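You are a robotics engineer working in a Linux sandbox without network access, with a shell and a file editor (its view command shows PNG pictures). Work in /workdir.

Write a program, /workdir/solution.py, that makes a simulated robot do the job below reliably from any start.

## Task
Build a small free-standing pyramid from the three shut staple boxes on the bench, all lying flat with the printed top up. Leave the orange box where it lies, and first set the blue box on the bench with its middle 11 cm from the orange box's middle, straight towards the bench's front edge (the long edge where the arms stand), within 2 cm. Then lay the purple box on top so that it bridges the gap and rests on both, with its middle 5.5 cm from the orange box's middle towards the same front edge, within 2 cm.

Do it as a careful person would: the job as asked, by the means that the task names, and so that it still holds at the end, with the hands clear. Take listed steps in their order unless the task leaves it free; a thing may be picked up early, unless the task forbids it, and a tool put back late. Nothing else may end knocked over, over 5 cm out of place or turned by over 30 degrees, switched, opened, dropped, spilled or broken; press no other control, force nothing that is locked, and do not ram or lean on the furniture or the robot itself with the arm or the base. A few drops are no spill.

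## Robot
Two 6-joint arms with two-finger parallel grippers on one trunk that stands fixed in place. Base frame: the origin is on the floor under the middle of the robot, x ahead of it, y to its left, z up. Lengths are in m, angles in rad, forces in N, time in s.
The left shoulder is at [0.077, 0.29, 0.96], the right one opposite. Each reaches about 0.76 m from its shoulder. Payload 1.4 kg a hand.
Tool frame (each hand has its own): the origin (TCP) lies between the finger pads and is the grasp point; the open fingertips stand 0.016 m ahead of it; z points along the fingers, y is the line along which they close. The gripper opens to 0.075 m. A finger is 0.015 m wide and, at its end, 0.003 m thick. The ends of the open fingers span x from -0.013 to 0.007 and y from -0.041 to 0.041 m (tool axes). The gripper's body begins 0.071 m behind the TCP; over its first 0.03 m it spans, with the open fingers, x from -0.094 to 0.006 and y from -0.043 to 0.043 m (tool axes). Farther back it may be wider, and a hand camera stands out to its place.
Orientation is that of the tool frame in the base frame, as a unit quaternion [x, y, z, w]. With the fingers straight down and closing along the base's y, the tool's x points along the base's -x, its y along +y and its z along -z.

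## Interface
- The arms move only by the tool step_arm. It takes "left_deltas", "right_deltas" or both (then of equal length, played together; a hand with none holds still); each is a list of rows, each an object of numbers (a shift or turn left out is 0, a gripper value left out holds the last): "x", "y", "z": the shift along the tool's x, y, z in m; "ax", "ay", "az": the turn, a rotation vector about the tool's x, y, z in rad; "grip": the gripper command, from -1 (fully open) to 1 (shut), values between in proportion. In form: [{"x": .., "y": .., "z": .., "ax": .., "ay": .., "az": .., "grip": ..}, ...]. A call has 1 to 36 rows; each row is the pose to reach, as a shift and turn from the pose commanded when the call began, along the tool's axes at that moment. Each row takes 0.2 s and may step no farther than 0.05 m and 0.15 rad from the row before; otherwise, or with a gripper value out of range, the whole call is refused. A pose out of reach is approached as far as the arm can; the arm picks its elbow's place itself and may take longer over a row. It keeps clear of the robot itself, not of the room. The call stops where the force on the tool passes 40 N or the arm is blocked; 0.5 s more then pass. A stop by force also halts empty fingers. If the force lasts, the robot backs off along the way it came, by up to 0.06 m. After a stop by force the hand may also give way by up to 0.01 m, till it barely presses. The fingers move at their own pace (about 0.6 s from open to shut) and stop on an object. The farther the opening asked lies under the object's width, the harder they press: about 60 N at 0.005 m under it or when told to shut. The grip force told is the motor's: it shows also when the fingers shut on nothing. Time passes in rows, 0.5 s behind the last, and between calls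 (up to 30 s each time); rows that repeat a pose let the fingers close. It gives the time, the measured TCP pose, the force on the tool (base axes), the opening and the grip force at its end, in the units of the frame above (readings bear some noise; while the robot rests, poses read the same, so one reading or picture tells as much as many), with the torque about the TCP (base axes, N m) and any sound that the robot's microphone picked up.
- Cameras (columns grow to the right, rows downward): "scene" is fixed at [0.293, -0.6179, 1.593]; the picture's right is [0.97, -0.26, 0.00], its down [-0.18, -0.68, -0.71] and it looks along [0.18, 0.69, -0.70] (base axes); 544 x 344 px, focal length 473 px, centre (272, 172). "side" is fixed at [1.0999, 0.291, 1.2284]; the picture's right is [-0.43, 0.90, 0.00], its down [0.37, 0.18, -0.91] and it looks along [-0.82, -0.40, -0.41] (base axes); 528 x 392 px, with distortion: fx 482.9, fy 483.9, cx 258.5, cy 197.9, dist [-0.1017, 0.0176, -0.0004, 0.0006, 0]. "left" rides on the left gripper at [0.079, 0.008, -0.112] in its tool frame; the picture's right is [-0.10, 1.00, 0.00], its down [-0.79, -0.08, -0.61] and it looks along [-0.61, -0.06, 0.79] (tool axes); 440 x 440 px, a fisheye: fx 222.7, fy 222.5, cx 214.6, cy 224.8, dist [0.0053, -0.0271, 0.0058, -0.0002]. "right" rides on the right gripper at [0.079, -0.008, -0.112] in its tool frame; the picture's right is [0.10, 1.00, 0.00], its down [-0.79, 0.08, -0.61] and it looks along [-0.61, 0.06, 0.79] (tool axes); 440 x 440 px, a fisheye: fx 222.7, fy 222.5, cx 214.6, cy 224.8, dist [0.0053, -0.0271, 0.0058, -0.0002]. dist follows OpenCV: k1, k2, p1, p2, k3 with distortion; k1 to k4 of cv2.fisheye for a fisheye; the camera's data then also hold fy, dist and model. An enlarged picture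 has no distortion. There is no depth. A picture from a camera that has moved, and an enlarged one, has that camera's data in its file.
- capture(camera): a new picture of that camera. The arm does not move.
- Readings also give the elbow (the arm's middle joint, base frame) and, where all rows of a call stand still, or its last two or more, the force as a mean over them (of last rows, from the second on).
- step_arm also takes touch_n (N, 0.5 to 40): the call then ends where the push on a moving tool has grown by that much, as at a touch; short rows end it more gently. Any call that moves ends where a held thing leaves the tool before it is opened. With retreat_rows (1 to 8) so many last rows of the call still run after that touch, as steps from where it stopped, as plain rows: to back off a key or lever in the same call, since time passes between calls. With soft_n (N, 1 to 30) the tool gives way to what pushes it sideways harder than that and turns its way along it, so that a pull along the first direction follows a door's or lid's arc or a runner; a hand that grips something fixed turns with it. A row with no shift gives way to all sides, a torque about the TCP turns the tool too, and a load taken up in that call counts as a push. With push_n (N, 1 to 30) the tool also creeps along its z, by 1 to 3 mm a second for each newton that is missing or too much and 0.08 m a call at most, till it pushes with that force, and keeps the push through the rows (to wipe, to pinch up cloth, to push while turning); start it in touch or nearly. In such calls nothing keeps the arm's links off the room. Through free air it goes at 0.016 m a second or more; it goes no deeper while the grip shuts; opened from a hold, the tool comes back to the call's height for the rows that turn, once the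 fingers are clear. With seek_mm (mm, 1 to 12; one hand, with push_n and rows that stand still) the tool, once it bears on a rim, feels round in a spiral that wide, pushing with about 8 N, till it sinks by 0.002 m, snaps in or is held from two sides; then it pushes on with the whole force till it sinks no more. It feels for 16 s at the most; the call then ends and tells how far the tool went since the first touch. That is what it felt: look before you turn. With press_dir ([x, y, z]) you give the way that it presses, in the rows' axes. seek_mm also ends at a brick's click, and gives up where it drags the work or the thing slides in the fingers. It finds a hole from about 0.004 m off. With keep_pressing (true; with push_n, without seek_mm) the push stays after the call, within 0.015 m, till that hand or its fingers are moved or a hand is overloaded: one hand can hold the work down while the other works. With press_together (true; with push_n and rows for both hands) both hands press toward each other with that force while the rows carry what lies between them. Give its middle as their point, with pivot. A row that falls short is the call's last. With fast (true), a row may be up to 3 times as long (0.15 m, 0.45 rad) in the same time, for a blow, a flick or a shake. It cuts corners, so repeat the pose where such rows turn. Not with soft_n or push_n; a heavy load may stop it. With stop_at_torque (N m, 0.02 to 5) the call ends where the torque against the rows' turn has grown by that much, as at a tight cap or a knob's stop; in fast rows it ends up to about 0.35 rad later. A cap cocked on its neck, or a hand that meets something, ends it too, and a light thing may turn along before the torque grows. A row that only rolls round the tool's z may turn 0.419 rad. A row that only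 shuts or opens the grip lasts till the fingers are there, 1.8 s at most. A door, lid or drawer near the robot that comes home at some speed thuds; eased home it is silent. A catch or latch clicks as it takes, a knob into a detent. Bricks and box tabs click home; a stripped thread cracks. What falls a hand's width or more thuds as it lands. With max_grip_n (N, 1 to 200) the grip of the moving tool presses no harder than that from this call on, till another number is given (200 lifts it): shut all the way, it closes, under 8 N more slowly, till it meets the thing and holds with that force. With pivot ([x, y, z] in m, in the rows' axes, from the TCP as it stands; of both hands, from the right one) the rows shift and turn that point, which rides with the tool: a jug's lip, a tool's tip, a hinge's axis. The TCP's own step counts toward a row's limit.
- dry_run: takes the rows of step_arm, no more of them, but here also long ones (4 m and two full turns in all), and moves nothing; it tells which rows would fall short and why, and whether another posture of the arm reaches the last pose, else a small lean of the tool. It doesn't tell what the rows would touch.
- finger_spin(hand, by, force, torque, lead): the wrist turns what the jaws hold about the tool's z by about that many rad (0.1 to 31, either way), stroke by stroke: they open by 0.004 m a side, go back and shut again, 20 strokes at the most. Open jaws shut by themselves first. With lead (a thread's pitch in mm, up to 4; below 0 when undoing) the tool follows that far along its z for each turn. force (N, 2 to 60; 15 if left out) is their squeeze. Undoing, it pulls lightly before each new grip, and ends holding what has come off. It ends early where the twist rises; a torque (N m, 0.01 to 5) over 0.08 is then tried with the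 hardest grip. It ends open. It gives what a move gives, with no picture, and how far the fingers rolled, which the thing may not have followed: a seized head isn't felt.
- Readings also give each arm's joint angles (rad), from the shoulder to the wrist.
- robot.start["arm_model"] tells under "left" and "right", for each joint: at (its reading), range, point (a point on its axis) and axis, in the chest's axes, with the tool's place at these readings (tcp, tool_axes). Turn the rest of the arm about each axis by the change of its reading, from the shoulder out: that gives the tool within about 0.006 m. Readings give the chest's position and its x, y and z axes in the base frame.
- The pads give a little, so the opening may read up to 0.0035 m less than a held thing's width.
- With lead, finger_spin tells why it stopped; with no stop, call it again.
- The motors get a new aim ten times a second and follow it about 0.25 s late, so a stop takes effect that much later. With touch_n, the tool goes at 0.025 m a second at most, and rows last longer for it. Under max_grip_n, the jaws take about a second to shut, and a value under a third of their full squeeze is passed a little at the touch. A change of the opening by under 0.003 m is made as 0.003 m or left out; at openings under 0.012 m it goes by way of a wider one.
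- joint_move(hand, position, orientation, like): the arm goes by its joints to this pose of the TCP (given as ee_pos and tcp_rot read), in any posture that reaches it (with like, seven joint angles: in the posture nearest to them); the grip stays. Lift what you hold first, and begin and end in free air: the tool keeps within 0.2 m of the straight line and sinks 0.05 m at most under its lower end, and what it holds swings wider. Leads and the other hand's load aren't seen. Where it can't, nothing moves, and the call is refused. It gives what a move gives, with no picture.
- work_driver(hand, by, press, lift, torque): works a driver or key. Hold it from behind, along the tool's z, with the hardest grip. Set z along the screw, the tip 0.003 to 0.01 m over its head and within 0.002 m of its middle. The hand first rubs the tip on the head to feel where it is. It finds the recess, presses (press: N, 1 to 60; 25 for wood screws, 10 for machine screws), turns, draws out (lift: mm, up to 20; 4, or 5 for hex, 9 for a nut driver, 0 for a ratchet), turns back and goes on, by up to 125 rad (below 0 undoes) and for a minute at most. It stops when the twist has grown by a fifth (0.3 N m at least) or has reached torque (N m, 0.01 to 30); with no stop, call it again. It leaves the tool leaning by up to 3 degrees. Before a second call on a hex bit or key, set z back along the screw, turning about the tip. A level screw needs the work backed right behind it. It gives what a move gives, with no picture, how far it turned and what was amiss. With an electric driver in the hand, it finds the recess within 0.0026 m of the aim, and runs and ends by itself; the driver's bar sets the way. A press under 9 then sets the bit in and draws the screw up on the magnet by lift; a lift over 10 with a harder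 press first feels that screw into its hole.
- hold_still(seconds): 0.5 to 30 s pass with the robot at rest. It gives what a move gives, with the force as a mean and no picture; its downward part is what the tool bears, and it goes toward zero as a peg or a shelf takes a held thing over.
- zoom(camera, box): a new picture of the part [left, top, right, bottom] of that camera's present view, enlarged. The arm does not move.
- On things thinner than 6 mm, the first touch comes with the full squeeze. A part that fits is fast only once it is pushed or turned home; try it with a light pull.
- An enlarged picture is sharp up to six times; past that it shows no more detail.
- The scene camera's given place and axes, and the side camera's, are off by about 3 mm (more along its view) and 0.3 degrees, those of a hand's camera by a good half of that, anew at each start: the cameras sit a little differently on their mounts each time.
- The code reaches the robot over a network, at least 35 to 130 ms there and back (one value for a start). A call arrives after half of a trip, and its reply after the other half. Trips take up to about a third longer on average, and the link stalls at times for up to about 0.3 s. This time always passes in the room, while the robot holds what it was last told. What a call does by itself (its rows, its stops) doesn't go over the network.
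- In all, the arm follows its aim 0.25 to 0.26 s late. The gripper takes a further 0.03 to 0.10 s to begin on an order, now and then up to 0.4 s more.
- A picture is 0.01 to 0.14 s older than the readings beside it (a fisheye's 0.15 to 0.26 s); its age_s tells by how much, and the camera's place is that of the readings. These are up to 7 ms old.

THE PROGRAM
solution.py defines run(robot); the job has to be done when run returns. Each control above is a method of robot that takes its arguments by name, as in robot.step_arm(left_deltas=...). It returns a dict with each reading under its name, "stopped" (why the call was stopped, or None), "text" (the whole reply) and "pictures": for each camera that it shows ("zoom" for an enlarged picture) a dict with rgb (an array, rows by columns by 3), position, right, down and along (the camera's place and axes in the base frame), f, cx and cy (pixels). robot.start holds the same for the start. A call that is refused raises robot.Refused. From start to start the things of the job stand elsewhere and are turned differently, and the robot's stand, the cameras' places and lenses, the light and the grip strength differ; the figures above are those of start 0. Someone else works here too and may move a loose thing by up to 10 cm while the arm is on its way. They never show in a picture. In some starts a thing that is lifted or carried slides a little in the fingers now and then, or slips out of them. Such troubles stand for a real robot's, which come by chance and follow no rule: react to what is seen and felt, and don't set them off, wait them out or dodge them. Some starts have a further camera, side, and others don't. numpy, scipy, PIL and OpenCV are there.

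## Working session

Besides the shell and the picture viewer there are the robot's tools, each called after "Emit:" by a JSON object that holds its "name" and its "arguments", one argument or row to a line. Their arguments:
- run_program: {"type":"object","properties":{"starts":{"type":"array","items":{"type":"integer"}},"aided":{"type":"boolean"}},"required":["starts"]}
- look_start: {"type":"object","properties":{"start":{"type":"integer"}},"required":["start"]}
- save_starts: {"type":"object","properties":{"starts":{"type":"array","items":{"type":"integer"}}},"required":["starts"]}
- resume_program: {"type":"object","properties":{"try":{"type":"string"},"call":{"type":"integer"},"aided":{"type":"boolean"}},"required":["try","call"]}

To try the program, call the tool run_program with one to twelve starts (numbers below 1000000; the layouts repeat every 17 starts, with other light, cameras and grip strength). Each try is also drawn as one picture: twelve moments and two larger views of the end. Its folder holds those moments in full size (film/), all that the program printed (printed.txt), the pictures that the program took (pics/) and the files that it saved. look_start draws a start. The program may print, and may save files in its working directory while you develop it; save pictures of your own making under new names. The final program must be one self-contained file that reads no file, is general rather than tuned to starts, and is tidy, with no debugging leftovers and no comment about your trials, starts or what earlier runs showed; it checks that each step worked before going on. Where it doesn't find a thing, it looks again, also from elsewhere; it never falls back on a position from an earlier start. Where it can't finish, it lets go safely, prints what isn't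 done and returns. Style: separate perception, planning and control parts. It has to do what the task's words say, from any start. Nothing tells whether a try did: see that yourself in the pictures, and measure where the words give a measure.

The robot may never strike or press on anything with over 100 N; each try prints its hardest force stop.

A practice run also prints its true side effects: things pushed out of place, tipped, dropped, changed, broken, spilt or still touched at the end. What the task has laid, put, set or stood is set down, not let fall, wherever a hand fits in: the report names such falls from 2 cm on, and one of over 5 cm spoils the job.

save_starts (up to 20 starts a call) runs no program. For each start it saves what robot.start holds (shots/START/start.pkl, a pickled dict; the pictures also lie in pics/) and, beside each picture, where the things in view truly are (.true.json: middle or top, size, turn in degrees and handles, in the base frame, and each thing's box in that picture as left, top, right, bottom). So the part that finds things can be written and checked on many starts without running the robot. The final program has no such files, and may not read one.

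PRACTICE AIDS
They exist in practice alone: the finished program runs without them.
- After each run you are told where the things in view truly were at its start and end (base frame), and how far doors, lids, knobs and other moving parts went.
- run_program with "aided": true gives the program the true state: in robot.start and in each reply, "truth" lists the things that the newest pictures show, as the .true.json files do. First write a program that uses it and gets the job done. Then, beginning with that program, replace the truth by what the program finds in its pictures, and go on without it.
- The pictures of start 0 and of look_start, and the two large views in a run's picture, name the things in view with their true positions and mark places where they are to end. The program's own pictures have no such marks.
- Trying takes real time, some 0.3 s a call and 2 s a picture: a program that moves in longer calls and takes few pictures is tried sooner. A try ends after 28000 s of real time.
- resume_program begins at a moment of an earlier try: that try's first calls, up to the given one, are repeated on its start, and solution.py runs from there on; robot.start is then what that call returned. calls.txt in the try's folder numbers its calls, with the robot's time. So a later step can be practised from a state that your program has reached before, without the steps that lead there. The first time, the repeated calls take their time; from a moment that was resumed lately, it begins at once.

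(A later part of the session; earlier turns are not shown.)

```bash
cd /workdir && cat src/e_ctrl.py src/f_job.py src/z_dev.py
```

```text
# ======================================================================================
# Control
# ======================================================================================

ROW_TIME, MAX_ROWS = 0.2, 34
FREE_SPEED, CARRY_SPEED, NEAR_SPEED = 0.2, 0.12, 0.05
GRIP_FORCE, TOUCH_FORCE = 7.5, 9
OPEN, SHUT = -1.0, 1.0


class Arm:
    """One arm. Its moves are given as true poses, and sent as steps from where it truly is."""

    def __init__(self, robot, hand, readings):
        self.robot, self.hand, self.readings = robot, hand, readings
        self.chain = Chain(robot.start, hand)
        self.error = np.eye(4)      # the true tool pose in the frame of the read one

    @property
    def read_pose(self):
        axes = Rotation.from_quat(self.readings[f"{self.hand}_tcp_rot"]).as_matrix()
        return make_pose(self.readings[f"{self.hand}_ee_pos"], axes)

    @property
    def pose(self):
        return self.read_pose @ self.error

    @property
    def holding(self):
        return abs(self.readings[f"{self.hand}_opening"] - BOX[1]) < 0.007

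    def believe(self, correction):
        self.error = inverse(self.read_pose) @ correction @ self.read_pose

    def skeleton(self, pose, slack=0.0):
        return self.chain.skeleton(pose @ inverse(self.error), slack)

    def distance(self, pose):
        return np.linalg.norm(pose[:2, 3] - self.chain.points[0, :2])

    def _send(self, rows, **options):
        reply = self.robot.step_arm(**{f"{self.hand}_deltas": rows}, **options)
        self.readings.update(reply)
        return reply["stopped"]

    def move(self, target, speed, **options):
        """Goes straight to a pose, easing in and out. Returns why it was stopped, or None."""
        step = difference(inverse(self.pose) @ target, np.eye(4))
        seconds = max(np.linalg.norm(step[:3]) / speed, np.linalg.norm(step[3:]) / (0.3 + 1.5 * speed))
        count = int(np.ceil(1.5 * seconds / ROW_TIME + 1e-6))
        if count > MAX_ROWS:
            halfway = moved(self.pose, *np.split(difference(target, self.pose) / 2, 2))
            return self.move(halfway, speed, **options) or self.move(target, speed, **options)
        parts = np.minimum(np.arange(1, count + 2) / count, 1)
        rows = [dict(zip(("x", "y", "z", "ax", "ay", "az"), map(float, step * part * part * (3 - 2 * part))))
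                for part in parts]
        return self._send(rows, **options)

    def go(self, target, speed, tolerance=None):
        """A move through free air, repeated while the soft joints leave it short of the tolerance."""
        for _ in range(3):
            stopped = self.move(target, speed)
            if stopped:
                raise Trouble(f"the {self.hand} arm was stopped: {stopped}")
            if tolerance is None or np.linalg.norm(difference(target, self.pose)[:3]) < tolerance:
                break

    def shut(self):
        self._send([{"grip": SHUT}], max_grip_n=GRIP_FORCE)
        self._send([{"grip": SHUT}])

    def open(self):
        for _ in range(3):
            self._send([{"grip": OPEN}])
            if self.readings[f"{self.hand}_opening"] > BOX[1] + 0.008:
                break


# ======================================================================================
# The job
# ======================================================================================

class Job:
    MAX_ROUNDS = 14
    TRAVEL_HEIGHT = 0.11    # of an empty hand over the bench

    def __init__(self, robot):
        readings = dict(robot.start)
        self.arms = {hand: Arm(robot, hand, readings) for hand in HANDS}
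        self.world = World(robot, self.arms)
        self.planner = Planner(self.world, self.arms)

    def travel(self, arm, target):
        """Takes an empty hand to a pose, high enough to pass over the boxes."""
        safe = self.world.bench.height + self.TRAVEL_HEIGHT
        if arm.pose[2, 3] < safe - 0.03:
            self.withdraw(arm)
        arm.go(moved(target, max(safe - 0.02 - target[2, 3], 0) * UP), FREE_SPEED, 0.02)

    def withdraw(self, arm):
        """Takes the open fingers up past the box's sides, then back to where the camera sees it."""
        start = arm.pose
        away = unit(UP - start[:3, 2])
        arm.go(moved(start, 0.035 * away), NEAR_SPEED)
        arm.go(moved(start, 0.13 * away), FREE_SPEED)

    def find_boxes(self):
        """Surveys the bench, from other places as well if something is not found."""
        views = [(0.36, 0.30, 0), (0.42, 0.16, 15), (0.42, 0.42, 15), (0.28, 0.20, -10)]
        for x, y, lean in views:
            missing = self.world.survey()
            if not missing and self.world.bench.front is not None:
                return
            print("not seen:", ", ".join(sorted(missing)) or "the bench's front edge")
            for hand, side in zip(HANDS, (1, -1)):
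                arm = self.arms[hand]
                z = max(arm.pose[2, 3], arm.chain.points[1, 2] + 0.04)
                arm.go(make_pose((x, side * y, z), tool_axes(0, lean * DEG)), FREE_SPEED)
        raise Trouble("not everything was found")

    def post_lookout(self, transfer):
        """Puts the idle hand where it is out of the way and its camera sees the place."""
        box, target = self.world.boxes[transfer.name], self.planner.target(transfer)
        tools = [pose @ transfer.grasp for pose in (box, target)]
        site = target[:3, 3] if transfer.spot is not None else self.planner.goal("purple")[:3, 3]
        idle = other_hand(transfer.hand)
        lookout = self.planner.lookout(idle, site, tools + [backed_off(tool, BACK_OFF) for tool in tools])
        self.travel(self.arms[idle], lookout)

    def aim(self, transfer, offset, tolerance):
        """Brings the tool to an offset from the grasp, till its camera shows that it is there."""
        arm, world = self.arms[transfer.hand], self.world
        for _ in range(5):
            before = world.boxes[transfer.name]
            if not world.look([transfer.name], near=[arm.hand])[transfer.name]:
                raise Trouble(f"the {transfer.name} box is not where it was")
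            box = world.boxes[transfer.name]
            if level_distance(box, before) > 0.04:
                raise Trouble(f"the {transfer.name} box has moved")
            target = moved(box @ transfer.grasp, offset)
            error = difference(inverse(box) @ target, inverse(box) @ arm.pose)
            if (np.abs(error[:3]) < tolerance).all() and np.linalg.norm(error[3:]) < 2.5 * DEG:
                return
            arm.go(target, NEAR_SPEED)
        if (np.abs(error[:3]) > 2 * np.array(tolerance)).any():
            raise Trouble(f"the {arm.hand} hand does not get to the {transfer.name} box")

    def pick(self, transfer):
        arm, world, name = self.arms[transfer.hand], self.world, transfer.name
        self.travel(arm, backed_off(world.boxes[name] @ transfer.grasp, BACK_OFF))
        if not world.look([name], near=[arm.hand])[name]:
            raise Trouble(f"the {name} box is not where it was")
        grasp = world.boxes[name] @ transfer.grasp
        way_in = unit(world.boxes[name][:3, 2] - grasp[:3, 2])
        above = way_in * 0.036 / (way_in @ world.boxes[name][:3, 2])
        arm.go(moved(grasp, above), CARRY_SPEED)
        self.aim(transfer, above, (0.005, 0.0015, 0.004))
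        arm.move(world.boxes[name] @ transfer.grasp, NEAR_SPEED, touch_n=TOUCH_FORCE)
        self.aim(transfer, np.zeros(3), (0.005, 0.004, 0.003))
        arm.shut()
        if not arm.holding:
            raise Trouble(f"the fingers missed the {name} box")
        world.levels.pop(name, None)

    def move_held(self, transfer, pose, speed, **options):
        """Moves the held box to a pose. Returns why the move was stopped, or None."""
        arm, boxes = self.arms[transfer.hand], self.world.boxes
        in_hand = inverse(arm.pose) @ boxes[transfer.name]
        stopped = arm.move(pose @ inverse(in_hand), speed, **options)
        boxes[transfer.name] = arm.pose @ in_hand
        if not arm.holding:
            raise Trouble(f"the {transfer.name} box slipped out of the fingers")
        return stopped

    def carry(self, transfer, end):
        for leg in self.planner.carry_legs(transfer.name, end):
            for _ in range(3):
                stopped = self.move_held(transfer, leg, CARRY_SPEED)
                if stopped:
                    raise Trouble(f"the {transfer.name} box was stopped on its way: {stopped}")
                if abs(self.world.boxes[transfer.name][2, 3] - leg[2, 3]) < 0.005:
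                    break

    def measure_held(self, transfer):
        """Measures the held box against the boxes it is to go with, in the same pictures."""
        world, name = self.world, transfer.name
        watchers = [other_hand(transfer.hand), *world.fixed]
        needed = [name] if transfer.spot is not None else NAMES[:NAMES.index(name) + 1]
        seen = world.look(needed, near=[transfer.hand], far=watchers)
        if not all(seen.values()) and world.survey(held=name) & set(needed):
            raise Trouble("a box is out of sight")

    def place(self, transfer):
        arm, world, planner, name = self.arms[transfer.hand], self.world, self.planner, transfer.name
        self.move_held(transfer, moved(world.boxes[name], CARRY_HEIGHT * UP), NEAR_SPEED)
        self.carry(transfer, planner.staging(transfer))
        for _ in range(6):
            self.measure_held(transfer)
            hover = moved(planner.target(transfer), 0.008 * UP)
            error = difference(hover, world.boxes[name])
            if np.linalg.norm(error[:2]) < 0.003 and abs(error[2]) < 0.006 and np.linalg.norm(error[3:]) < 2.5 * DEG:
                break
            if np.linalg.norm(error[:2]) > 0.035:
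                self.carry(transfer, planner.staging(transfer))
            else:
                self.move_held(transfer, hover, NEAR_SPEED)
        self.move_held(transfer, moved(planner.target(transfer), -0.004 * UP), NEAR_SPEED, touch_n=TOUCH_FORCE)
        self.measure_held(transfer)
        arm.open()
        self.withdraw(arm)

    def recover(self):
        for arm in self.arms.values():
            arm.open()
            if arm.pose[2, 3] < self.world.bench.height + self.TRAVEL_HEIGHT - 0.03:
                self.withdraw(arm)

    def build(self):
        for _ in range(self.MAX_ROUNDS):
            try:
                self.find_boxes()
                if not self.planner.unfinished():
                    print("done")
                    return
                transfer = self.planner.next_transfer()
                if transfer is None:
                    print("out of reach")
                    return
                self.post_lookout(transfer)
                self.pick(transfer)
                self.place(transfer)
            except Trouble as trouble:
                print(trouble)
                self.recover()


def run(robot):
    Job(robot).build()


# ---- development logging (not part of the final program) ----
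import pickle as _pk, time as _tm
_LOG=[]; _FITS=[]; _S={}
def _f(a,k=1000,n=1): return '['+' '.join(f'{v*k:.{n}f}' for v in a)+']'
def _p6(d): return _f(d[:3])+_f(d[3:],1/DEG)
def _wrap(cls,name,after=None,before=None):
    orig=getattr(cls,name)
    def w(self,*a,**k):
        if before: before(self,*a,**k)
        r=orig(self,*a,**k)
        if after: after(self,r,*a,**k)
        return r
    setattr(cls,name,w)
def _mv(self,r,target,speed,**k):
    R=self.readings
    print(f"  t{R['time_s']:.1f} {self.hand[0]} move->{_f(target[:3,3],n=0)} err {_p6(difference(self.pose,target))} F{R[self.hand+'_force']} op {R[self.hand+'_opening']} gf {R[self.hand+'_grasp_force']}",'touch' if k else '',r or '',*[f'{a}={b}' for a,b in _S.pop('extra',[])])
_wrap(Arm,'move',_mv)
_os=Arm._send
def _send2(self,rows,**o):
    reply=self.robot.step_arm(**{f"{self.hand}_deltas": rows}, **o)
    self.readings.update(reply)
    for l in reply['text'].split('\n'):
        if not l.startswith(('time_s','left','right','chest','stopped')): print('    NOTE',l[:200])
    return reply['stopped']
Arm._send=_send2
_wrap(Arm,'shut',lambda s,r:print('  shut',s.readings[s.hand+'_opening'],s.readings[s.hand+'_grasp_force'],s.readings[s.hand+'_force']))
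_wrap(Arm,'open',lambda s,r:print('  open',s.readings[s.hand+'_opening'],s.readings[s.hand+'_force']))
def _ad(self,r,sightings,*a):
    print('  LOOK',' '.join(f"{s.picture.camera[:2]}:{s.name[0]}({s.match:.2f},{s.lettering:.2f},{s.seen:.1f})" for s in sightings))
    for n in sorted({s.name for s in sightings}):
        b=self.boxes[n]; near=[f"in {h[0]} tool {_f(transform(inverse(A.pose),b[:3,3]))}" for h,A in self.arms.items() if np.linalg.norm(A.pose[:3,3]-b[:3,3])<0.06]
        print('     ',n,_p6(difference(b,np.eye(4))),'lv',self.levels.get(n),*near)
    print('      E',*[h[0]+_p6(difference(self.arms[h].pose,self.arms[h].read_pose)) for h in HANDS if any(s.picture.camera==h for s in sightings)])
_wrap(World,'_adopt',_ad)
_wrap(World,'survey',lambda s,r,**k:print('SURVEY missing',r,'z',s.bench and round(s.bench.height,4),'front',s.bench and s.bench.front is not None and _f(s.bench.front),'t',s.arms['left'].readings['time_s'],'cpu %.0f'%_tm.process_time()))
_wrap(Planner,'next_transfer',lambda s,r:print('TRANSFER',r and (r.name,r.hand,'lean %.0f'%(np.degrees(np.arccos(-r.grasp[2,2]))),_f(r.grasp[:3,3]),r.turned,r.spot is not None and _f(r.spot[:3,3]))))
_op=Picture.__init__
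def _pi(self,camera,data,correction=np.eye(4)):
    _op(self,camera,data,correction); self.idx=len(_LOG); _LOG.append((camera,{k:(v if k!='rgb' else cv2.imencode('.png',v)[1]) for k,v in data.items()},correction))
Picture.__init__=_pi
_ot=track_box
def track_box(picture,name,guess,hiders=()):
    r=_ot(picture,name,guess,hiders); _FITS.append((picture.idx,name,guess,list(hiders),None if r is None else r.pose)); return r
_run=run
import builtins as _b
_OUT=[]
def print(*a):
    l=' '.join(map(str,a)); _OUT.append(l)
    if not l.startswith((' ','SURVEY','TRANSFER')): _b.print(l)
def run(robot):
    try: _run(robot)
    finally:
        _pk.dump((_LOG,_FITS),open('fits.pkl','wb')); open('log.txt','w').write('\n'.join(_OUT)+'\n')
```

```bash
cd /workdir && cat src/c_world.py; cat runs/006_start0/log.txt
```

```text
# ======================================================================================
# Perception: all cameras together
# ======================================================================================

@dataclass
class Bench:
    height: float
    edge: np.ndarray = None     # a point of the front edge
    front: np.ndarray = None    # the level direction straight towards the front edge
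    bare: np.ndarray = None     # the cells of GRID that were seen to be bare

    def level_z(self, level):
        """The height of the middle of a box that has `level` boxes under it."""
        return self.height + HALF[2] + level * BOX[2]

    def is_bare(self, points):
        cells = np.round((points[:, :2] - GRID[0, 0]) / CELL).astype(int)
        inside = ((cells >= 0) & (cells < GRID.shape[1::-1])).all()
        return inside and self.bare[cells[:, 1], cells[:, 0]].mean() > 0.97


def find_front_edge(views):
    """The line along which the bench's colour ends on the robot's side: a point and its normal."""
    points = []
    for bare, valid in views:
        solid = cv2.morphologyEx(np.uint8(bare), cv2.MORPH_OPEN, np.ones((4, 4), np.uint8))
        first = solid.argmax(1)
        points += [GRID[row, column] for row, column in enumerate(first) if column > 3 and valid[row, column - 3]]
    points = np.array(points)
    if len(points) < 50:
        return None
    on_line = np.zeros(len(points), bool)
    for angle in np.arange(-45, 45, 0.5) * DEG:
        depth = points @ [np.cos(angle), np.sin(angle)]
        counts, limits = np.histogram(depth, np.arange(depth.min(), depth.max() + 3 * CELL, CELL))
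        near = np.abs(depth - limits[np.argmax(counts[1:] + counts[:-1]) + 1]) < 1.5 * CELL
        if near.sum() > on_line.sum():
            on_line = near
    points = points[on_line]
    if len(points) < 50 or np.ptp(points[:, 1]) < 0.25:
        return None
    slope = np.polyfit(points[:, 1], points[:, 0], 1)[0]
    return np.r_[points.mean(0), 0], unit(np.array([-1, slope, 0]))


def fuse(sightings, levels, bench, height_spread=1e-4):
    """The box poses, camera corrections and bench height that explain the sightings best.

    `levels` names the boxes that are known to lie flat, each with the number of boxes under it.
    """
    cameras = {s.picture.camera: s.picture for s in sightings}
    starts = {s.name: s.pose for s in sorted(sightings, key=lambda s: s.score)}
    weights = []
    for s in sightings:
        ray = s.pose[:3, 3] - s.picture.position
        covariance = np.linalg.inv(s.information) + np.diag(np.square([0.0007] * 3 + [0.5 * DEG] * 3))
        covariance[:3, :3] += np.outer(ray, ray) * 0.005 ** 2
        weights.append(np.linalg.cholesky(np.linalg.inv(covariance)).T)

    def unpack(x):
        parts = iter(x[1:].reshape(-1, 6))
        errors = {camera: next(parts) for camera in cameras}
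        corrections = {c: moved(p.read_pose, errors[c][:3], errors[c][3:]) @ inverse(p.read_pose)
                       for c, p in cameras.items()}
        poses = {name: moved(start, *np.split(next(parts), 2)) for name, start in starts.items()}
        return poses, corrections, errors

    def residuals(x, misfit_scale):
        poses, corrections, errors = unpack(x)
        out = [[x[0] / height_spread]]
        for camera, error in errors.items():
            out.append(error / np.repeat((0.008, 3 * DEG) if camera in HANDS else (0.003, 0.3 * DEG), 3))
        for name, pose in poses.items():
            if name in levels:
                out.append([(pose[2, 3] - bench.level_z(levels[name]) - x[0]) / 0.0005, *pose[:2, 2] / (0.3 * DEG)])
        for s, weight in zip(sightings, weights):
            into_picture = s.picture.pose @ inverse(corrections[s.picture.camera] @ s.picture.read_pose)
            misfit = weight @ difference(into_picture @ poses[s.name], s.pose)
            out.append(misfit / (1 + misfit @ misfit / misfit_scale ** 2) ** 0.35)
        return np.concatenate(out)

    x = np.zeros(1 + 6 * (len(cameras) + len(starts)))
    for misfit_scale in (100, 6):
        x = least_squares(residuals, x, args=(misfit_scale,), x_scale=0.01, max_nfev=15, ftol=1e-3).x
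    poses, corrections, _ = unpack(x)
    return poses, corrections, bench.height + x[0]


class World:
    """What is known of the bench and the boxes, and of how far the cameras and hands are off."""

    USUAL_BENCH_HEIGHTS = (0.78, 0.72, 0.84, 0.90)

    def __init__(self, robot, arms):
        self.robot, self.arms = robot, arms
        self.lenses = {camera: Lens(data) for camera, data in robot.start["pictures"].items()}
        self.fixed = [camera for camera in self.lenses if camera not in HANDS]
        self.corrections = {camera: np.eye(4) for camera in self.fixed}
        self.mounts = {hand: inverse(arms[hand].read_pose) @ self.lenses[hand].read_pose for hand in HANDS}
        self.bench = None
        self.boxes, self.levels = {}, {}

    def _correction(self, camera):
        if camera in HANDS:
            return self.arms[camera].pose @ inverse(self.arms[camera].read_pose)
        return self.corrections[camera]

    def _take(self, camera, names=None):
        """A whole picture, or one enlarged round the named boxes; None if they are out of view."""
        if names is None:
            data = self.robot.capture(camera=camera)["pictures"][camera]
            return Picture(camera, data, self._correction(camera))
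        lens = self.lenses[camera]
        if camera in HANDS:
            lens.pose = self.arms[camera].pose @ self.mounts[camera]
        window = lens.window(np.vstack([transform(self.boxes[n], CORNERS + 0.025 * np.sign(CORNERS)) for n in names]))
        if window is None:
            return None
        data = self.robot.zoom(camera=camera, box=window)["pictures"]["zoom"]
        return Picture(camera, data, self._correction(camera))

    def _track(self, picture, names):
        """Fits the named boxes, nearest first, each masked by the boxes in front of it."""
        def depth(name):
            position = self.boxes[name][:3, 3]
            return np.linalg.norm(position - picture.position) - 3 * position[2]

        sightings, hiders = [], []
        for name in sorted(self.boxes, key=depth):
            sighting = track_box(picture, name, self.boxes[name], hiders) if name in names else None
            hiders.append(sighting.pose if sighting else self.boxes[name])
            sightings += [sighting] if sighting else []
        return sightings

    def _adopt(self, sightings, height_spread=1e-4):
        poses, corrections, self.bench.height = fuse(sightings, self.levels, self.bench, height_spread)
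        self.boxes.update(poses)
        for camera, correction in corrections.items():
            if camera in HANDS:
                self.arms[camera].believe(correction)
            else:
                self.corrections[camera] = correction

    def look(self, names, near=(), far=()):
        """Measures the named boxes where they are expected. Tells which camera saw which box."""
        pictures = [self._take(camera) for camera in near] + [self._take(camera, names) for camera in far]
        sightings = [s for picture in pictures if picture for s in self._track(picture, names)]
        if sightings:
            self._adopt(sightings)
        return {name: {s.picture.camera for s in sightings if s.name == name} for name in names}

    def _locate(self, pictures, name):
        """Where most of the pictures show a box, searched without regard to where it was."""
        found = [s for s in (search_box(p, name, self.bench.level_z(0)) for p in pictures) if s]

        def support(sighting):
            agreeing = [s.score for s in found if np.linalg.norm(s.pose[:3, 3] - sighting.pose[:3, 3]) < 0.08]
            return sum(agreeing) + sighting.score + (sighting.picture.camera in self.fixed)

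        return max(found, key=support).pose if found else None

    def _sight_all(self, pictures, names):
        """Follows the boxes from where they were, and searches for those that have gone."""
        sightings = [s for picture in pictures for s in self._track(picture, names)]
        lost = [name for name in names if sum(s.name == name for s in sightings) < 2]
        for name in lost:
            pose = self._locate(pictures, name)
            if pose is not None:
                self.boxes[name] = pose
        return [s for picture in pictures for s in self._track(picture, names)] if lost else sightings

    def _sort_into_levels(self, sightings, names):
        """Tells from a free fit which boxes lie flat on the bench, and which on top of another."""
        poses = fuse(sightings, {}, self.bench)[0]
        lowest = min(pose[2, 3] for pose in poses.values())
        for name in set(names) & set(poses):
            self.levels.pop(name, None)
            if tilt_of(poses[name]) < 8 * DEG:
                self.levels[name] = int(poses[name][2, 3] - lowest > 0.7 * BOX[2])

    def _map_bench(self, pictures):
        views = []
        for picture in pictures:
            picture.pose = self._correction(picture.camera) @ picture.read_pose
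            masks, valid = top_view(picture, self.bench.height)
            views.append((masks["bench"], valid))
        self.bench.bare = np.any([bare for bare, _ in views], axis=0)
        if self.bench.front is None:
            self.bench.edge, self.bench.front = find_front_edge(views) or (None, None)

    def survey(self, held=None):
        """Looks for all boxes with all cameras. Returns the names of those that were not found."""
        pictures = [self._take(camera) for camera in self.lenses]
        first = self.bench is None
        for height in self.USUAL_BENCH_HEIGHTS if first else [self.bench.height]:
            self.bench = Bench(height) if first else self.bench
            sightings = self._sight_all(pictures, NAMES)
            if sightings:
                break
        else:
            self.bench = None if first else self.bench
            return set(NAMES)
        self._sort_into_levels(sightings, set(NAMES) - {held})
        self._adopt(sightings, 0.05 if first else 1e-4)
        self._map_bench(pictures)
        return set(NAMES) - {s.name for s in sightings}

  LOOK sc:b(0.93,0.86,1.0) sc:o(0.93,0.79,1.0) sc:p(0.89,0.80,1.0) ri:b(0.95,0.84,0.3) ri:o(0.96,0.74,1.0) ri:p(0.97,0.84,1.0) le:p(0.95,0.80,1.0) le:b(0.96,0.84,0.6) le:o(0.96,0.75,1.0) si:o(0.97,0.88,0.9) si:p(0.93,0.82,1.0) si:b(0.97,0.85,0.9)
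      blue [560.7 -164.7 797.2][0.0 0.0 -0.1] lv 0
      orange [682.0 46.5 797.1][0.0 0.0 -0.1] lv 0
      purple [540.3 161.7 797.2][0.1 -0.0 -0.2] lv 0
      E l[4.7 -5.2 0.3][0.2 -1.8 2.6] r[4.4 4.1 1.6][-0.1 0.8 -2.1]
SURVEY missing set() z 0.7822 front [-1000.0 -0.9 0.0] t 0.0 cpu 7
TRANSFER ('blue', 'right', 'lean 40', '[0.0 0.0 7.0]', np.False_, False)
  t10.6 l move->[450 308 1072] err [4.3 -7.1 -1.4][-1.9 0.9 0.1] F[-6.4, -1.8, -3.6] op 0.0749 gf 0.0  
  t14.3 r move->[496 -165 881] err [-14.4 5.7 5.6][1.0 0.6 0.7] F[-3.3, -2.1, 0.4] op 0.0749 gf 0.0  
  LOOK ri:b(0.94,0.81,1.0)
      blue [559.3 -157.9 797.2][-0.0 -0.0 1.9] lv 0
      E r[-0.5 0.2 0.1][0.4 0.8 -0.0]
  t16.3 r move->[546 -158 840] err [0.0 3.0 4.0][0.3 -0.3 -0.5] F[-4.3, -0.6, 1.2] op 0.0749 gf 0.1  
  LOOK ri:b(0.93,0.82,1.0)
      blue [562.0 -163.2 797.2][-0.0 -0.0 1.8] lv 0 in r tool [18.9 -8.5 46.3]
      E r[-0.5 0.3 0.7][0.5 0.8 0.0]
  t17.6 r move->[549 -164 840] err [3.0 0.9 2.9][0.2 -0.9 -0.1] F[-2.4, 0.9, 1.2] op 0.0749 gf 0.0  
  LOOK ri:b(0.93,0.82,1.0)
      blue [561.4 -163.6 797.2][-0.0 -0.0 1.7] lv 0 in r tool [22.6 -1.3 40.5]
      E r[-0.4 0.3 0.2][0.5 0.8 0.0]
  t20.3 r move->[561 -164 804] err [-1.9 -1.0 -2.4][-0.4 0.9 0.1] F[-9.0, -2.5, 1.5] op 0.0749 gf 0.1 touch 
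  LOOK ri:b(0.94,0.67,1.0)
      blue [563.8 -163.2 797.2][-0.0 -0.0 1.1] lv 0 in r tool [0.6 1.2 7.8]
      E r[-0.5 0.3 2.2][0.5 0.8 0.0]
  shut 0.0626 10.8 [-3.9, -0.3, 1.2]
  t24.2 r move->[560 -164 822] err [-3.2 -1.2 -14.2][-0.4 1.3 0.1] F[0.0, 0.4, -2.8] op 0.0626 gf 11.1  
  t27.8 r move->[554 45 822] err [5.4 -0.7 15.8][0.8 -1.6 0.3] F[-6.8, -6.2, -0.7] op 0.0626 gf 11.7  
  t28.9 r move->[554 45 822] err [1.1 0.1 1.7][-0.1 -0.4 -0.1] F[-3.2, -2.9, 0.7] op 0.0626 gf 10.6  
  LOOK ri:b(0.94,0.58,1.0) le:b(0.93,0.88,0.4) le:o(0.97,0.87,0.8) sc:b(0.89,0.89,0.4) sc:o(0.95,0.91,1.0) si:o(0.96,0.89,0.9) si:b(0.88,0.84,0.8)
      blue [557.0 41.7 816.1][-0.4 -0.5 -1.6] lv None in r tool [1.0 0.1 6.3]
      orange [680.8 48.5 797.1][-0.0 0.1 -0.4] lv 0
      E l[2.4 -1.7 0.1][-0.3 -0.6 2.3] r[-1.4 -3.4 0.5][0.0 0.8 -1.5]
  t31.4 r move->[568 48 811] err [-2.4 2.1 -0.3][-0.2 -0.1 -0.5] F[-8.7, -7.0, 0.4] op 0.0626 gf 10.7  
  LOOK ri:b(0.88,0.61,1.0) le:b(0.90,0.77,0.4) le:o(0.96,0.87,0.8) sc:b(0.91,0.92,0.4) sc:o(0.95,0.91,1.0) si:o(0.97,0.89,0.9) si:b(0.88,0.84,0.7)
      blue [568.4 54.3 804.6][0.2 -0.5 -0.8] lv None in r tool [0.3 -0.1 5.8]
      orange [681.8 48.6 797.1][0.0 0.0 -0.5] lv 0
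      E l[3.6 -4.2 -1.5][-0.0 -1.1 2.1] r[-1.6 0.5 -0.6][0.6 1.3 -1.0]
  t33.9 r move->[568 49 810] err [0.0 0.6 -1.1][0.1 0.2 0.1] F[-3.4, -2.8, -0.1] op 0.0626 gf 11.1  
  LOOK ri:b(0.89,0.63,1.0) le:o(0.96,0.86,0.7) sc:b(0.90,0.92,0.4) sc:o(0.95,0.91,0.9) si:o(0.96,0.89,0.9) si:b(0.88,0.84,0.7)
      blue [571.2 47.7 804.1][-0.4 0.2 0.4] lv None in r tool [0.3 0.1 5.6]
      orange [682.3 48.7 797.1][0.0 0.0 -0.6] lv 0
      E l[3.0 0.5 3.1][0.1 -0.9 1.8] r[-2.1 -1.1 -0.7][-0.0 1.0 -1.4]
  t36.3 r move->[569 48 798] err [-2.2 -2.2 7.8][-0.6 0.6 0.3] F[1.6, 2.3, -0.2] op 0.0626 gf 11.5 touch stopped in row 2 (right hand): the force on the tool changed by as much as was asked; the commanded pose now lies on the row's line, as far along as the tool got
  LOOK ri:b(0.92,0.60,1.0) le:b(0.94,0.84,0.4) le:o(0.96,0.85,0.8) sc:b(0.90,0.93,0.4) sc:o(0.94,0.90,0.9) si:o(0.96,0.89,0.9) si:b(0.89,0.84,0.7)
      blue [570.4 47.0 800.5][-0.3 0.8 0.4] lv None in r tool [0.6 0.7 6.0]
      orange [681.7 48.7 797.1][0.0 0.0 -0.5] lv 0
      E l[3.9 -3.0 -1.1][-0.1 -0.9 2.2] r[-1.8 -1.0 -0.7][-0.2 0.6 -1.8]
  open 0.0749 [-5.0, -3.4, 0.0]
  t40.5 r move->[555 45 838] err [2.1 -1.8 -6.3][-0.2 0.4 0.2] F[6.1, 4.7, -0.6] op 0.0749 gf 0.1  
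  t42.1 r move->[524 46 928] err [-2.5 -2.7 -3.6][-0.3 0.4 0.0] F[1.8, 1.7, -0.5] op 0.0749 gf 0.1  
  LOOK sc:b(0.93,0.85,1.0) sc:o(0.93,0.81,0.9) sc:p(0.92,0.83,0.4) ri:b(0.94,0.84,1.0) ri:p(0.93,0.86,1.0) ri:o(0.97,0.78,0.7) le:p(0.96,0.85,0.8) le:b(0.95,0.83,0.8) le:o(0.97,0.77,0.7) si:o(0.96,0.87,0.9) si:b(0.96,0.85,0.7) si:p(0.93,0.82,1.0)
      blue [571.0 45.0 797.1][-0.0 -0.0 0.7] lv 0
      orange [682.7 47.9 797.1][-0.0 0.1 -0.3] lv 0
      purple [540.9 162.9 797.3][-0.0 -0.0 -0.3] lv 0
      E l[2.5 -4.6 -1.1][-0.1 -1.0 2.6] r[3.7 -3.4 -3.5][-0.2 0.0 -2.3]
SURVEY missing set() z 0.7822 front [-1000.0 -0.9 0.0] t 42.1 cpu 15
TRANSFER ('purple', 'left', 'lean 40', '[0.0 0.0 7.0]', np.False_, False)
  t48.3 r move->[450 -213 1071] err [8.2 0.2 0.5][0.2 -0.3 -0.4] F[-0.2, 0.7, -2.2] op 0.0749 gf 0.0  
  t50.9 l move->[477 163 881] err [-6.4 2.0 5.6][0.2 -0.4 -0.3] F[0.6, 0.4, 2.2] op 0.0749 gf 0.0  
  LOOK le:p(0.95,0.76,1.0)
      purple [538.0 161.0 797.2][0.0 -0.0 -2.8] lv 0
      E l[0.6 -0.8 5.7][-1.3 -1.0 -0.0]
  t52.8 l move->[525 162 840] err [-6.1 1.2 -6.1][0.0 0.9 0.4] F[-3.8, 0.8, 1.1] op 0.0749 gf 0.0  
  LOOK le:p(0.91,0.77,1.0)
      purple [542.2 164.7 797.2][0.0 0.0 -2.6] lv 0 in l tool [5.3 2.5 43.0]
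      E l[0.8 -0.8 5.4][-1.2 -1.2 0.0]
  t54.2 l move->[529 165 840] err [3.1 -0.7 1.4][-0.2 -0.7 0.0] F[-4.9, 1.2, 0.2] op 0.0749 gf 0.0  
  LOOK le:p(0.91,0.77,1.0)
      purple [541.5 165.0 797.2][0.0 0.0 -2.7] lv 0 in l tool [21.8 1.1 39.7]
      E l[0.7 -0.8 5.3][-1.2 -1.1 -0.0]
  t56.9 l move->[541 165 804] err [-2.2 1.9 -0.8][0.3 0.3 -0.1] F[-4.6, 1.8, 0.4] op 0.0749 gf 0.1 touch 
  LOOK le:p(0.94,0.50,1.0)
      purple [543.1 164.4 797.2][0.0 0.0 -2.8] lv 0 in l tool [1.1 -2.1 7.2]
      E l[0.9 -1.0 5.3][-1.5 -1.4 -0.0]
  shut 0.0626 10.1 [-4.5, 0.8, 0.9]
  t60.8 l move->[539 167 821] err [-2.7 0.3 -13.5][0.4 1.2 -0.1] F[-1.5, 1.2, -2.8] op 0.0626 gf 10.8  
```

```bash
cd /workdir && cat src/b_perc.py
```

```text
# ======================================================================================
# Perception: one picture
# ======================================================================================

def blur(image, sigma):
    return cv2.GaussianBlur(image, (0, 0), sigma).reshape(image.shape)


def hue_of(rgb):
    """Log ratios red to green and blue to green, which shading hardly changes."""
    log = np.log(np.maximum(rgb, 0) + 0.04)
    return log[..., 0] - log[..., 1], log[..., 2] - log[..., 1]


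def colour_masks(rgb):
    """Sorts pixels, given as multiples of the bench's colour, by what they may show."""
    red, blue = hue_of(rgb)
    light = rgb.mean(-1)
    black = (light < 0.15) | (light < 0.33) & (np.abs(red - 0.02) < 0.14)
    return {
        "orange": ~black & (red > 0.27) & (blue < -0.15) & (blue > -0.2 - 1.15 * red),
        "blue": ~black & (red < -0.11) & (blue > -0.25),
        "purple": ~black & (red > 0.08) & (red < 0.4) & (blue > -0.09),
        "bench": ~black & (np.abs(red) < 0.07) & (np.abs(blue) < 0.10),
        "gripper": black | (light < 0.7) & (np.abs(red - 0.07) < 0.13) & (blue < -0.09),
    }


class Lens:
    """A camera's geometry. The correction takes its place as read to its place as believed."""

    def __init__(self, data, correction=np.eye(4)):
        axes = Rotation.from_matrix(np.array([data["right"], data["down"], data["along"]]).T)
        self.read_pose = make_pose(data["position"], axes.as_matrix())
        self.pose = correction @ self.read_pose
        self.focal = np.array([data["f"], data.get("fy", data["f"])])
        self.centre = np.array([data["cx"], data["cy"]]) - 0.5
        self.model, self.dist = data.get("model"), data.get("dist")
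        self.size = np.array(np.shape(data["rgb"])[1::-1])

    @property
    def position(self):
        return self.pose[:3, 3]

    def project(self, points):
        """Pixels of points in the base frame; those the lens cannot show land far outside."""
        x, y, z = np.moveaxis(transform(inverse(self.pose), points), -1, 0)
        r = np.hypot(x, y) + 1e-12
        angle = np.arctan2(r, z)
        if self.model == "fisheye":
            radius = angle * np.polyval([*self.dist[3::-1], 1], angle ** 2)
            shown = (radius * self.focal[0] < 0.53 * self.size.min()) & (angle < 1.5)
        else:
            radius = np.tan(np.minimum(angle, 1.4))
            shown = angle < (1.4 if self.dist is None else 0.9)
            if self.dist is not None:
                radius = radius * np.polyval([self.dist[4], self.dist[1], self.dist[0], 1], radius ** 2)
        pixels = np.stack([x, y], -1) * (radius / r)[..., None] * self.focal + self.centre
        return np.where(shown[..., None], pixels, -1e4)

    def shows(self, pixels):
        return ((pixels > 1) & (pixels < self.size - 2)).all(-1)

    def window(self, points):
        """The part of the picture that holds the points, for a zoom; None if it holds too few."""
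        pixels = self.project(points)
        if self.shows(pixels).mean() < 0.25:
            return None
        pixels = np.clip(pixels[pixels[:, 0] > -1e4], 0, self.size)
        size = self.size * np.clip((np.ptp(pixels, axis=0) / self.size).max(), 0.2, 1)
        corner = np.clip((pixels.min(0) + pixels.max(0) - size) / 2, 0, self.size - size)
        return [int(v) for v in (*corner, *(corner + size))]


class Picture(Lens):
    """A camera's picture, its colours given as multiples of the bench's colour."""

    def __init__(self, camera, data, correction=np.eye(4)):
        super().__init__(data, correction)
        self.camera = camera
        rgb = np.asarray(data["rgb"], np.float32)[..., :3] / 128
        self.rgb = rgb / self._bench_colour(blur(rgb, 1.5))

    @staticmethod
    def _bench_colour(rgb):
        """The commonest dull blue in the picture."""
        red, blue = hue_of(rgb)
        near = (np.abs(red + 0.06) < 0.2) & (blue > 0.09) & (blue < 0.5) & (rgb.mean(-1) > 0.3)
        if near.sum() < 100:
            return np.median(rgb, (0, 1)) + np.float32(0.01)
        for _ in range(3):
            off = np.hypot(red - np.median(red[near]), blue - np.median(blue[near]))
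            near &= off <= max(0.05, np.median(off[near]))
        return np.median(rgb[near], 0)

    def sample(self, points, smooth):
        """The colours at a grid of points, and which of the points are in the picture."""
        pixels = self.project(points).astype(np.float32)
        rgb = cv2.remap(blur(self.rgb, smooth), pixels, None, cv2.INTER_LINEAR, borderMode=cv2.BORDER_REPLICATE)
        return rgb, self.shows(pixels)


class Patch:
    """The part of a picture round a box, as a small pinhole camera aimed at it would see it."""

    def __init__(self, picture, pose, size, margin):
        self.position = picture.position
        along = unit(pose[:3, 3] - self.position)
        right = unit(np.cross(picture.pose[:3, 1], along))
        self.axes = np.array([right, np.cross(along, right), along])
        corners = self._plane(transform(pose, CORNERS))
        span = np.ptp(corners, axis=0).max()
        self.focal = size / span
        self.origin = corners.min(0) - margin * span
        self.width, self.height = ((np.ptp(corners, axis=0) + 2 * margin * span) * self.focal).astype(int)
        self.scale = self.focal / picture.focal[0]
        self.rgb, self.valid = picture.sample(self.position + self.rays(1), max(0.6, 0.5 / self.scale))

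    def _plane(self, points):
        local = (points - self.position) @ self.axes.T
        return local[..., :2] / np.maximum(local[..., 2:], 0.01)

    def project(self, points):
        return (self._plane(points) - self.origin) * self.focal

    def ray(self, pixels):
        plane = pixels / self.focal + self.origin
        return np.concatenate([plane, np.ones_like(plane[..., :1])], -1) @ self.axes

    def rays(self, fineness):
        """A grid of directions, `fineness` of them to a pixel each way."""
        u, v = ((np.arange(n * fineness) + 0.5) / fineness - 0.5 for n in (self.width, self.height))
        return self.ray(np.stack(np.meshgrid(u, v), -1))

    def silhouette(self, pose):
        mask = np.zeros((self.height, self.width), np.uint8)
        pixels = np.clip(self.project(transform(pose, CORNERS)), -2000, 2000)
        cv2.fillConvexPoly(mask, cv2.convexHull(np.int32(pixels * 16)), 1, shift=4)
        return mask


class BoxModel:
    """What a box looks like: patches of paint on a cuboid, whose colours each fit adapts."""

    GROUND = {"orange": (2.1, 1.1, 0.6), "blue": (0.75, 1.3, 1.35), "purple": (1.4, 1.1, 1.15)}
    LABEL = {"orange": (2.2, 2.1, 1.5), "blue": (2.2, 2.1, 1.5), "purple": (2.0, 1.75, 1.1)}
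    WHITE, BLACK, CARD = (2.2, 2.0, 1.5), (0.5, 0.45, 0.35), (1.2, 1.0, 0.7)
    SIDE_SHADE = 0.6
    (AIR, TOP, TOP_LABEL, TOP_TYPE, THIN_PRINT, BOLD_PRINT,
     SIDE, SIDE_LABEL, SIDE_TYPE, END, EDGE, PAINTS) = range(12)
    TEXELS_PER_MM = 4
    # Rectangles (paint, u from, u to, v from, v to) in mm from the middle of a face.
    TOP_PRINT = ((TOP_LABEL, 22.4, 44.3, -26.3, 26.3), (TOP_TYPE, 26.6, 40.0, -22.4, 22.4),
                 (THIN_PRINT, -2.3, 4.0, -22.3, 22.3), (THIN_PRINT, -16.4, -10.0, -18.7, 18.7),
                 (BOLD_PRINT, -34.7, -23.0, -18.0, 18.0), (THIN_PRINT, -42.3, -39.3, -19.7, 19.7),
                 (EDGE, -49, -48, -32, 32))
    SIDE_PRINT = ((SIDE_LABEL, -3.5, 46.5, -13.0, 11.5), (SIDE_TYPE, 0.5, 42.5, -3.0, 9.0))
    END_PRINT = ((END, -30.8, 30.8, -13.8, 13.8),)

    def __init__(self):
        side = self._face(self.SIDE, self.SIDE_PRINT)
        end = self._face(self.EDGE, self.END_PRINT)
        self.faces = np.array([end, end, side, side[::-1], self._face(self.END, ()),
                               self._face(self.TOP, self.TOP_PRINT)])

    def _face(self, ground, rectangles):
        face = np.full((100 * self.TEXELS_PER_MM,) * 2, ground, np.uint8)
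        for paint, *limits in rectangles:
            u0, u1, v0, v1 = np.round((np.array(limits) + 50) * self.TEXELS_PER_MM).astype(int)
            face[u0:u1, v0:v1] = paint
        return face

    def palette(self, name):
        ground, label, white, black = map(np.array, (self.GROUND[name], self.LABEL[name], self.WHITE, self.BLACK))
        typed = 0.4 * label + 0.6 * black
        shaded = [self.SIDE_SHADE * colour for colour in (ground, label, typed, ground)]
        return np.array([np.zeros(3), ground, label, typed, 0.55 * ground + 0.45 * white,
                         0.35 * ground + 0.65 * white, *shaded, self.CARD], np.float32)

    def render(self, pose, position, rays):
        """The paint that each ray meets, and the point of the box at or next to which it passes."""
        origin = transform(inverse(pose), position).astype(np.float32)
        half = HALF.astype(np.float32)
        rays = np.moveaxis(rays @ pose[:3, :3] + 1e-9, -1, 0).astype(np.float32, order="C")
        middle, depth = -origin[:, None, None] / rays, np.abs(half[:, None, None] / rays)
        enter, leave = middle - depth, (middle + depth).min(0)
        near = enter.max(0)
        hit = near < leave
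        x, y, z = (np.clip(o + r * np.where(hit, near, (near + leave) / 2), -h, h)
                   for o, r, h in zip(origin, rays, half))
        on_end, on_flat = enter[0] == near, enter[2] == near
        facing = np.arange(3) * 2 + (origin > 0)
        face = np.where(on_flat, facing[2], np.where(on_end, facing[0], facing[1]))
        u, v = (((c * 1000 + 50) * self.TEXELS_PER_MM).astype(int)
                for c in (np.where(on_end, y, x), np.where(on_flat, y, z)))
        return self.faces[face, u, v] * hit, np.stack([x, y, z], -1)


MODEL = BoxModel()


@dataclass
class Sighting:
    """A box as one picture shows it."""
    name: str
    picture: Picture
    pose: np.ndarray
    information: np.ndarray     # inverse covariance of the pose's shift and turn
    match: float                # how well picture and model agree, up to 1
    lettering: float            # the same for the print on the top alone
    colour: float               # the share of the plain card that has the box's colour
    seen: float                 # the share of the box that is not hidden

    @property
    def good(self):
        return self.match > 0.8 and self.lettering > 0.5 and self.colour > 0.6 and self.seen > 0.25

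    @property
    def score(self):
        return self.match + self.lettering + 0.3 * self.seen


class BoxFitter:
    """Moves the rendered box, from blurred to sharp, till it agrees with a patch."""

    # Brightness and two colour differences; the latter count more, as shadows spare them.
    CHANNELS = np.float32([[0.33, 0.33, 0.33], [1, -1, 0], [0, -0.7, 0.7]])

    def __init__(self, picture, name, guess, hiders):
        self.picture, self.name, self.guess = picture, name, guess
        self.prior = np.diag(1 / np.square(fit_spread(picture)))
        self.patch = Patch(picture, guess, size=84, margin=0.22)
        self.rays = self.patch.rays(2)
        self.observed = self.patch.rgb @ self.CHANNELS.T
        self.palette = MODEL.palette(name) @ self.CHANNELS.T
        gripper = colour_masks(blur(self.patch.rgb, 1.0))["gripper"].astype(np.uint8)
        hidden = cv2.morphologyEx(gripper, cv2.MORPH_OPEN, np.ones((5, 5), np.uint8))
        for pose in hiders:
            hidden |= self.patch.silhouette(pose)
        reach = 2 * int(1.5 + self.patch.scale) + 1
        self.free = (self.patch.valid & (cv2.dilate(hidden, np.ones((reach, reach))) == 0)).astype(np.float32)

    def _smooth(self, image, weight, sigma):
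        weight = weight[..., None]
        return blur(image * weight, sigma) / (blur(weight, sigma) + 1e-6)

    def _paint_shares(self, pose):
        """How much of each paint each pixel holds, and the box's point at each pixel."""
        paint, points = MODEL.render(pose, self.patch.position, self.rays)
        shares = cv2.resize(np.eye(MODEL.PAINTS, dtype=np.float32)[paint], self.free.shape[::-1],
                            interpolation=cv2.INTER_AREA)
        return blur(shares, np.hypot(0.95 * self.patch.scale, 0.5)), points[::2, ::2]

    def _compare(self, sharp_shares, sigma):
        """The model's picture in adapted colours, the observed one and the model's gradients."""
        shares = self._smooth(sharp_shares, self.free, sigma)
        observed = self._smooth(self.observed, self.free, sigma)
        air = shares[..., :1]
        behind = self._smooth(self.observed, self.free * (sharp_shares[..., 0] > 0.97), 2 + sigma)
        box_only = observed - air * behind
        inside = self.free * (1 - air[..., 0])
        design, target = shares[inside > 0.5][:, 1:], box_only[inside > 0.5]
        ridge = 3.0 * np.eye(MODEL.PAINTS - 1, dtype=np.float32)
        palette = np.linalg.solve(design.T @ design + ridge, design.T @ target + ridge @ self.palette[1:])
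        painted = shares[..., 1:] @ palette
        shading = (self._smooth(box_only[..., :1], inside, 9) + 0.05) / (self._smooth(painted[..., :1], inside, 9) + 0.05)
        gradients = [shading * np.gradient(painted, axis=a) + behind * np.gradient(air, axis=a) for a in (1, 0)]
        return shading * painted + air * behind, observed, gradients

    def _step(self, pose, sigma):
        """One robust Gauss-Newton step: the better pose and its information."""
        shares, points = self._paint_shares(pose)
        use = (self.free > 0) & (blur(shares[..., 0], sigma) < 0.97)
        if use.sum() < 150:
            return pose, self.prior
        model, observed, (du, dv) = self._compare(shares, sigma)
        error = blur(np.square(observed - model).sum(-1), 1.0)[use]
        du, dv, residual = du[use], dv[use], (observed - model)[use]
        steep = (du ** 2 + dv ** 2).sum(-1)
        noise = np.median(error[steep >= np.median(steep)]) + 1e-4
        correlated = 4 * np.pi * (sigma ** 2 + self.patch.scale ** 2)
        weight = 1 / (1 + error / (4 * noise)) / (noise * correlated)

        lever = points[use] @ pose[:3, :3].T
        local = (lever + pose[:3, 3] - self.patch.position) @ self.patch.axes.T
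        jacobian = 0
        for k, gradient in enumerate((du, dv)):
            flow = self.patch.axes[k] - local[:, k:k + 1] / local[:, 2:] * self.patch.axes[2]
            flow *= self.patch.focal / local[:, 2:]
            jacobian = jacobian - gradient[..., None] * np.c_[flow, np.cross(lever, flow)][:, None]
        jacobian = jacobian.reshape(-1, 6)
        weighted = jacobian.T * np.repeat(weight, 3)
        information = weighted @ jacobian + self.prior
        step = np.linalg.solve(information, weighted @ residual.ravel() + self.prior @ difference(self.guess, pose))
        return moved(pose, step[:3], step[3:]), information

    def _agreement(self, model, observed, weight):
        """The correlation of two pictures' details where the weight is set."""
        a, b = ((image - self._smooth(image, weight, 4 + self.patch.scale))[weight > 0].ravel()
                for image in (model, observed))
        return float(a @ b / (np.linalg.norm(a) * np.linalg.norm(b) + 1e-9))

    def _judge(self, pose, information):
        shares, _ = self._paint_shares(pose)
        cover = (1 - shares[..., 0]) * self.free
        seen = cover.sum() / max(self.patch.silhouette(pose).sum(), 1)
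        if cover.sum() < 150:
            return Sighting(self.name, self.picture, pose, information, 0, 0, 0, seen)
        model, observed, _ = self._compare(shares, 1.3)
        match = self._agreement(model, observed, self.free * (blur(cover, 1.5) > 0.03))
        top = self.free * (shares[..., MODEL.TOP:MODEL.SIDE].sum(-1) > 0.9)
        lettering = self._agreement(self._smooth(shares, self.free, 1.0) @ self.palette,
                                    self._smooth(self.observed, self.free, 1.0), top) if top.sum() > 200 else 0.55
        plain = self.free * shares[..., [MODEL.TOP, MODEL.SIDE, MODEL.END]].sum(-1) > 0.7
        colour = colour_masks(blur(self.patch.rgb, 0.7))[self.name][plain].sum() / (plain.sum() + 1)
        return Sighting(self.name, self.picture, pose, information, match, lettering, colour, seen)

    def run(self, pose, sigmas):
        for sigma in sigmas:
            for _ in range(8):
                before = self.patch.project(transform(pose, CORNERS))
                pose, information = self._step(pose, sigma)
                if np.abs(self.patch.project(transform(pose, CORNERS)) - before).max() < 0.08 * sigma:
                    break
        return self._judge(pose, information)


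def slide_onto_colour(picture, name, poses):
    """Of poses that share a middle, the one whose outline, shifted, best covers the box's colour."""
    patch = Patch(picture, poses[0], size=40, margin=0.8)
    masks = colour_masks(blur(patch.rgb, 0.7))
    votes = np.float32((masks[name] - 0.7 * masks["bench"]) * patch.valid)
    best = (0, None, None)
    for pose in poses:
        outline = patch.silhouette(pose)
        left, top, width, height = cv2.boundingRect(outline)
        if width == 0:
            continue
        scores = cv2.matchTemplate(votes, np.float32(outline[top:top + height, left:left + width]), cv2.TM_CCORR)
        rows, columns = np.indices(scores.shape)
        _, score, _, (column, row) = cv2.minMaxLoc(scores - 0.5 * np.hypot(columns - left, rows - top))
        if score > best[0]:
            best = (score, pose, unit(patch.ray(patch.project(pose[:3, 3]) + (column - left, row - top))))
    return best[1:]


def fit_spread(picture):
    """How far a fit may stray from its first guess: shift and turn in base axes."""
    if picture.camera in HANDS:
        return np.array([0.03, 0.03, 0.03, 5 * DEG, 5 * DEG, 20 * DEG])
    return np.array([0.03, 0.03, 0.02, 5 * DEG, 5 * DEG, 20 * DEG])


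def track_box(picture, name, guess, hiders=()):
    """Fits a box that is thought to lie near the guess."""
    if picture.shows(picture.project(transform(guess, CORNERS))).sum() < 2:
        return None
    _, ray = slide_onto_colour(picture, name, [guess])
    if ray is None:
        return None
    slid = make_pose(picture.position + ray * np.linalg.norm(guess[:3, 3] - picture.position), guess[:3, :3])
    for start in (slid, guess):
        sighting = BoxFitter(picture, name, start, hiders).run(start, (3.0, 1.8, 1.1))
        if sighting.good:
            return sighting
    return None


CELL = 0.004
GRID = np.stack(np.meshgrid(np.arange(0.1, 1.0, CELL), np.arange(-0.8, 0.8, CELL)), -1)


def top_view(picture, height):
    """The picture laid onto the level grid at that height: colour masks, and what is in view."""
    rgb, valid = picture.sample(np.dstack([GRID, np.full(GRID.shape[:2], height)]), 1.0)
    return {key: mask & valid for key, mask in colour_masks(rgb).items()}, valid


def search_box(picture, name, height, hiders=()):
    """Looks all over the bench for a box whose middle is at about that height."""
    mask = np.uint8(top_view(picture, height)[0][name])
    mask = cv2.morphologyEx(mask, cv2.MORPH_OPEN, np.ones((2, 2), np.uint8))
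    mask = cv2.morphologyEx(mask, cv2.MORPH_CLOSE, np.ones((5, 5), np.uint8))
    count, labels, stats, _ = cv2.connectedComponentsWithStats(mask)
    sizes = stats[:, cv2.CC_STAT_AREA] * CELL ** 2 / (BOX[0] * BOX[1])
    blobs = sorted((k for k in range(1, count) if 0.15 < sizes[k] < 6), key=lambda k: -min(sizes[k], 1.5))
    found = []
    for blob in blobs[:3]:
        middle = np.r_[GRID[labels == blob].mean(0), height]
        pose, ray = slide_onto_colour(picture, name, [flat_pose(middle, yaw * DEG) for yaw in range(0, 180, 12)])
        if pose is None or ray[2] > -0.05:
            continue
        middle = picture.position + ray * (height - picture.position[2]) / ray[2]
        for turn in (0, np.pi):
            start = flat_pose(middle, yaw_of(pose) + turn)
            found.append(BoxFitter(picture, name, start, hiders).run(start, (3.0, 1.8, 1.1)))
    return max((s for s in found if s.good and s.lettering > 0.62), key=lambda s: s.score, default=None)
```

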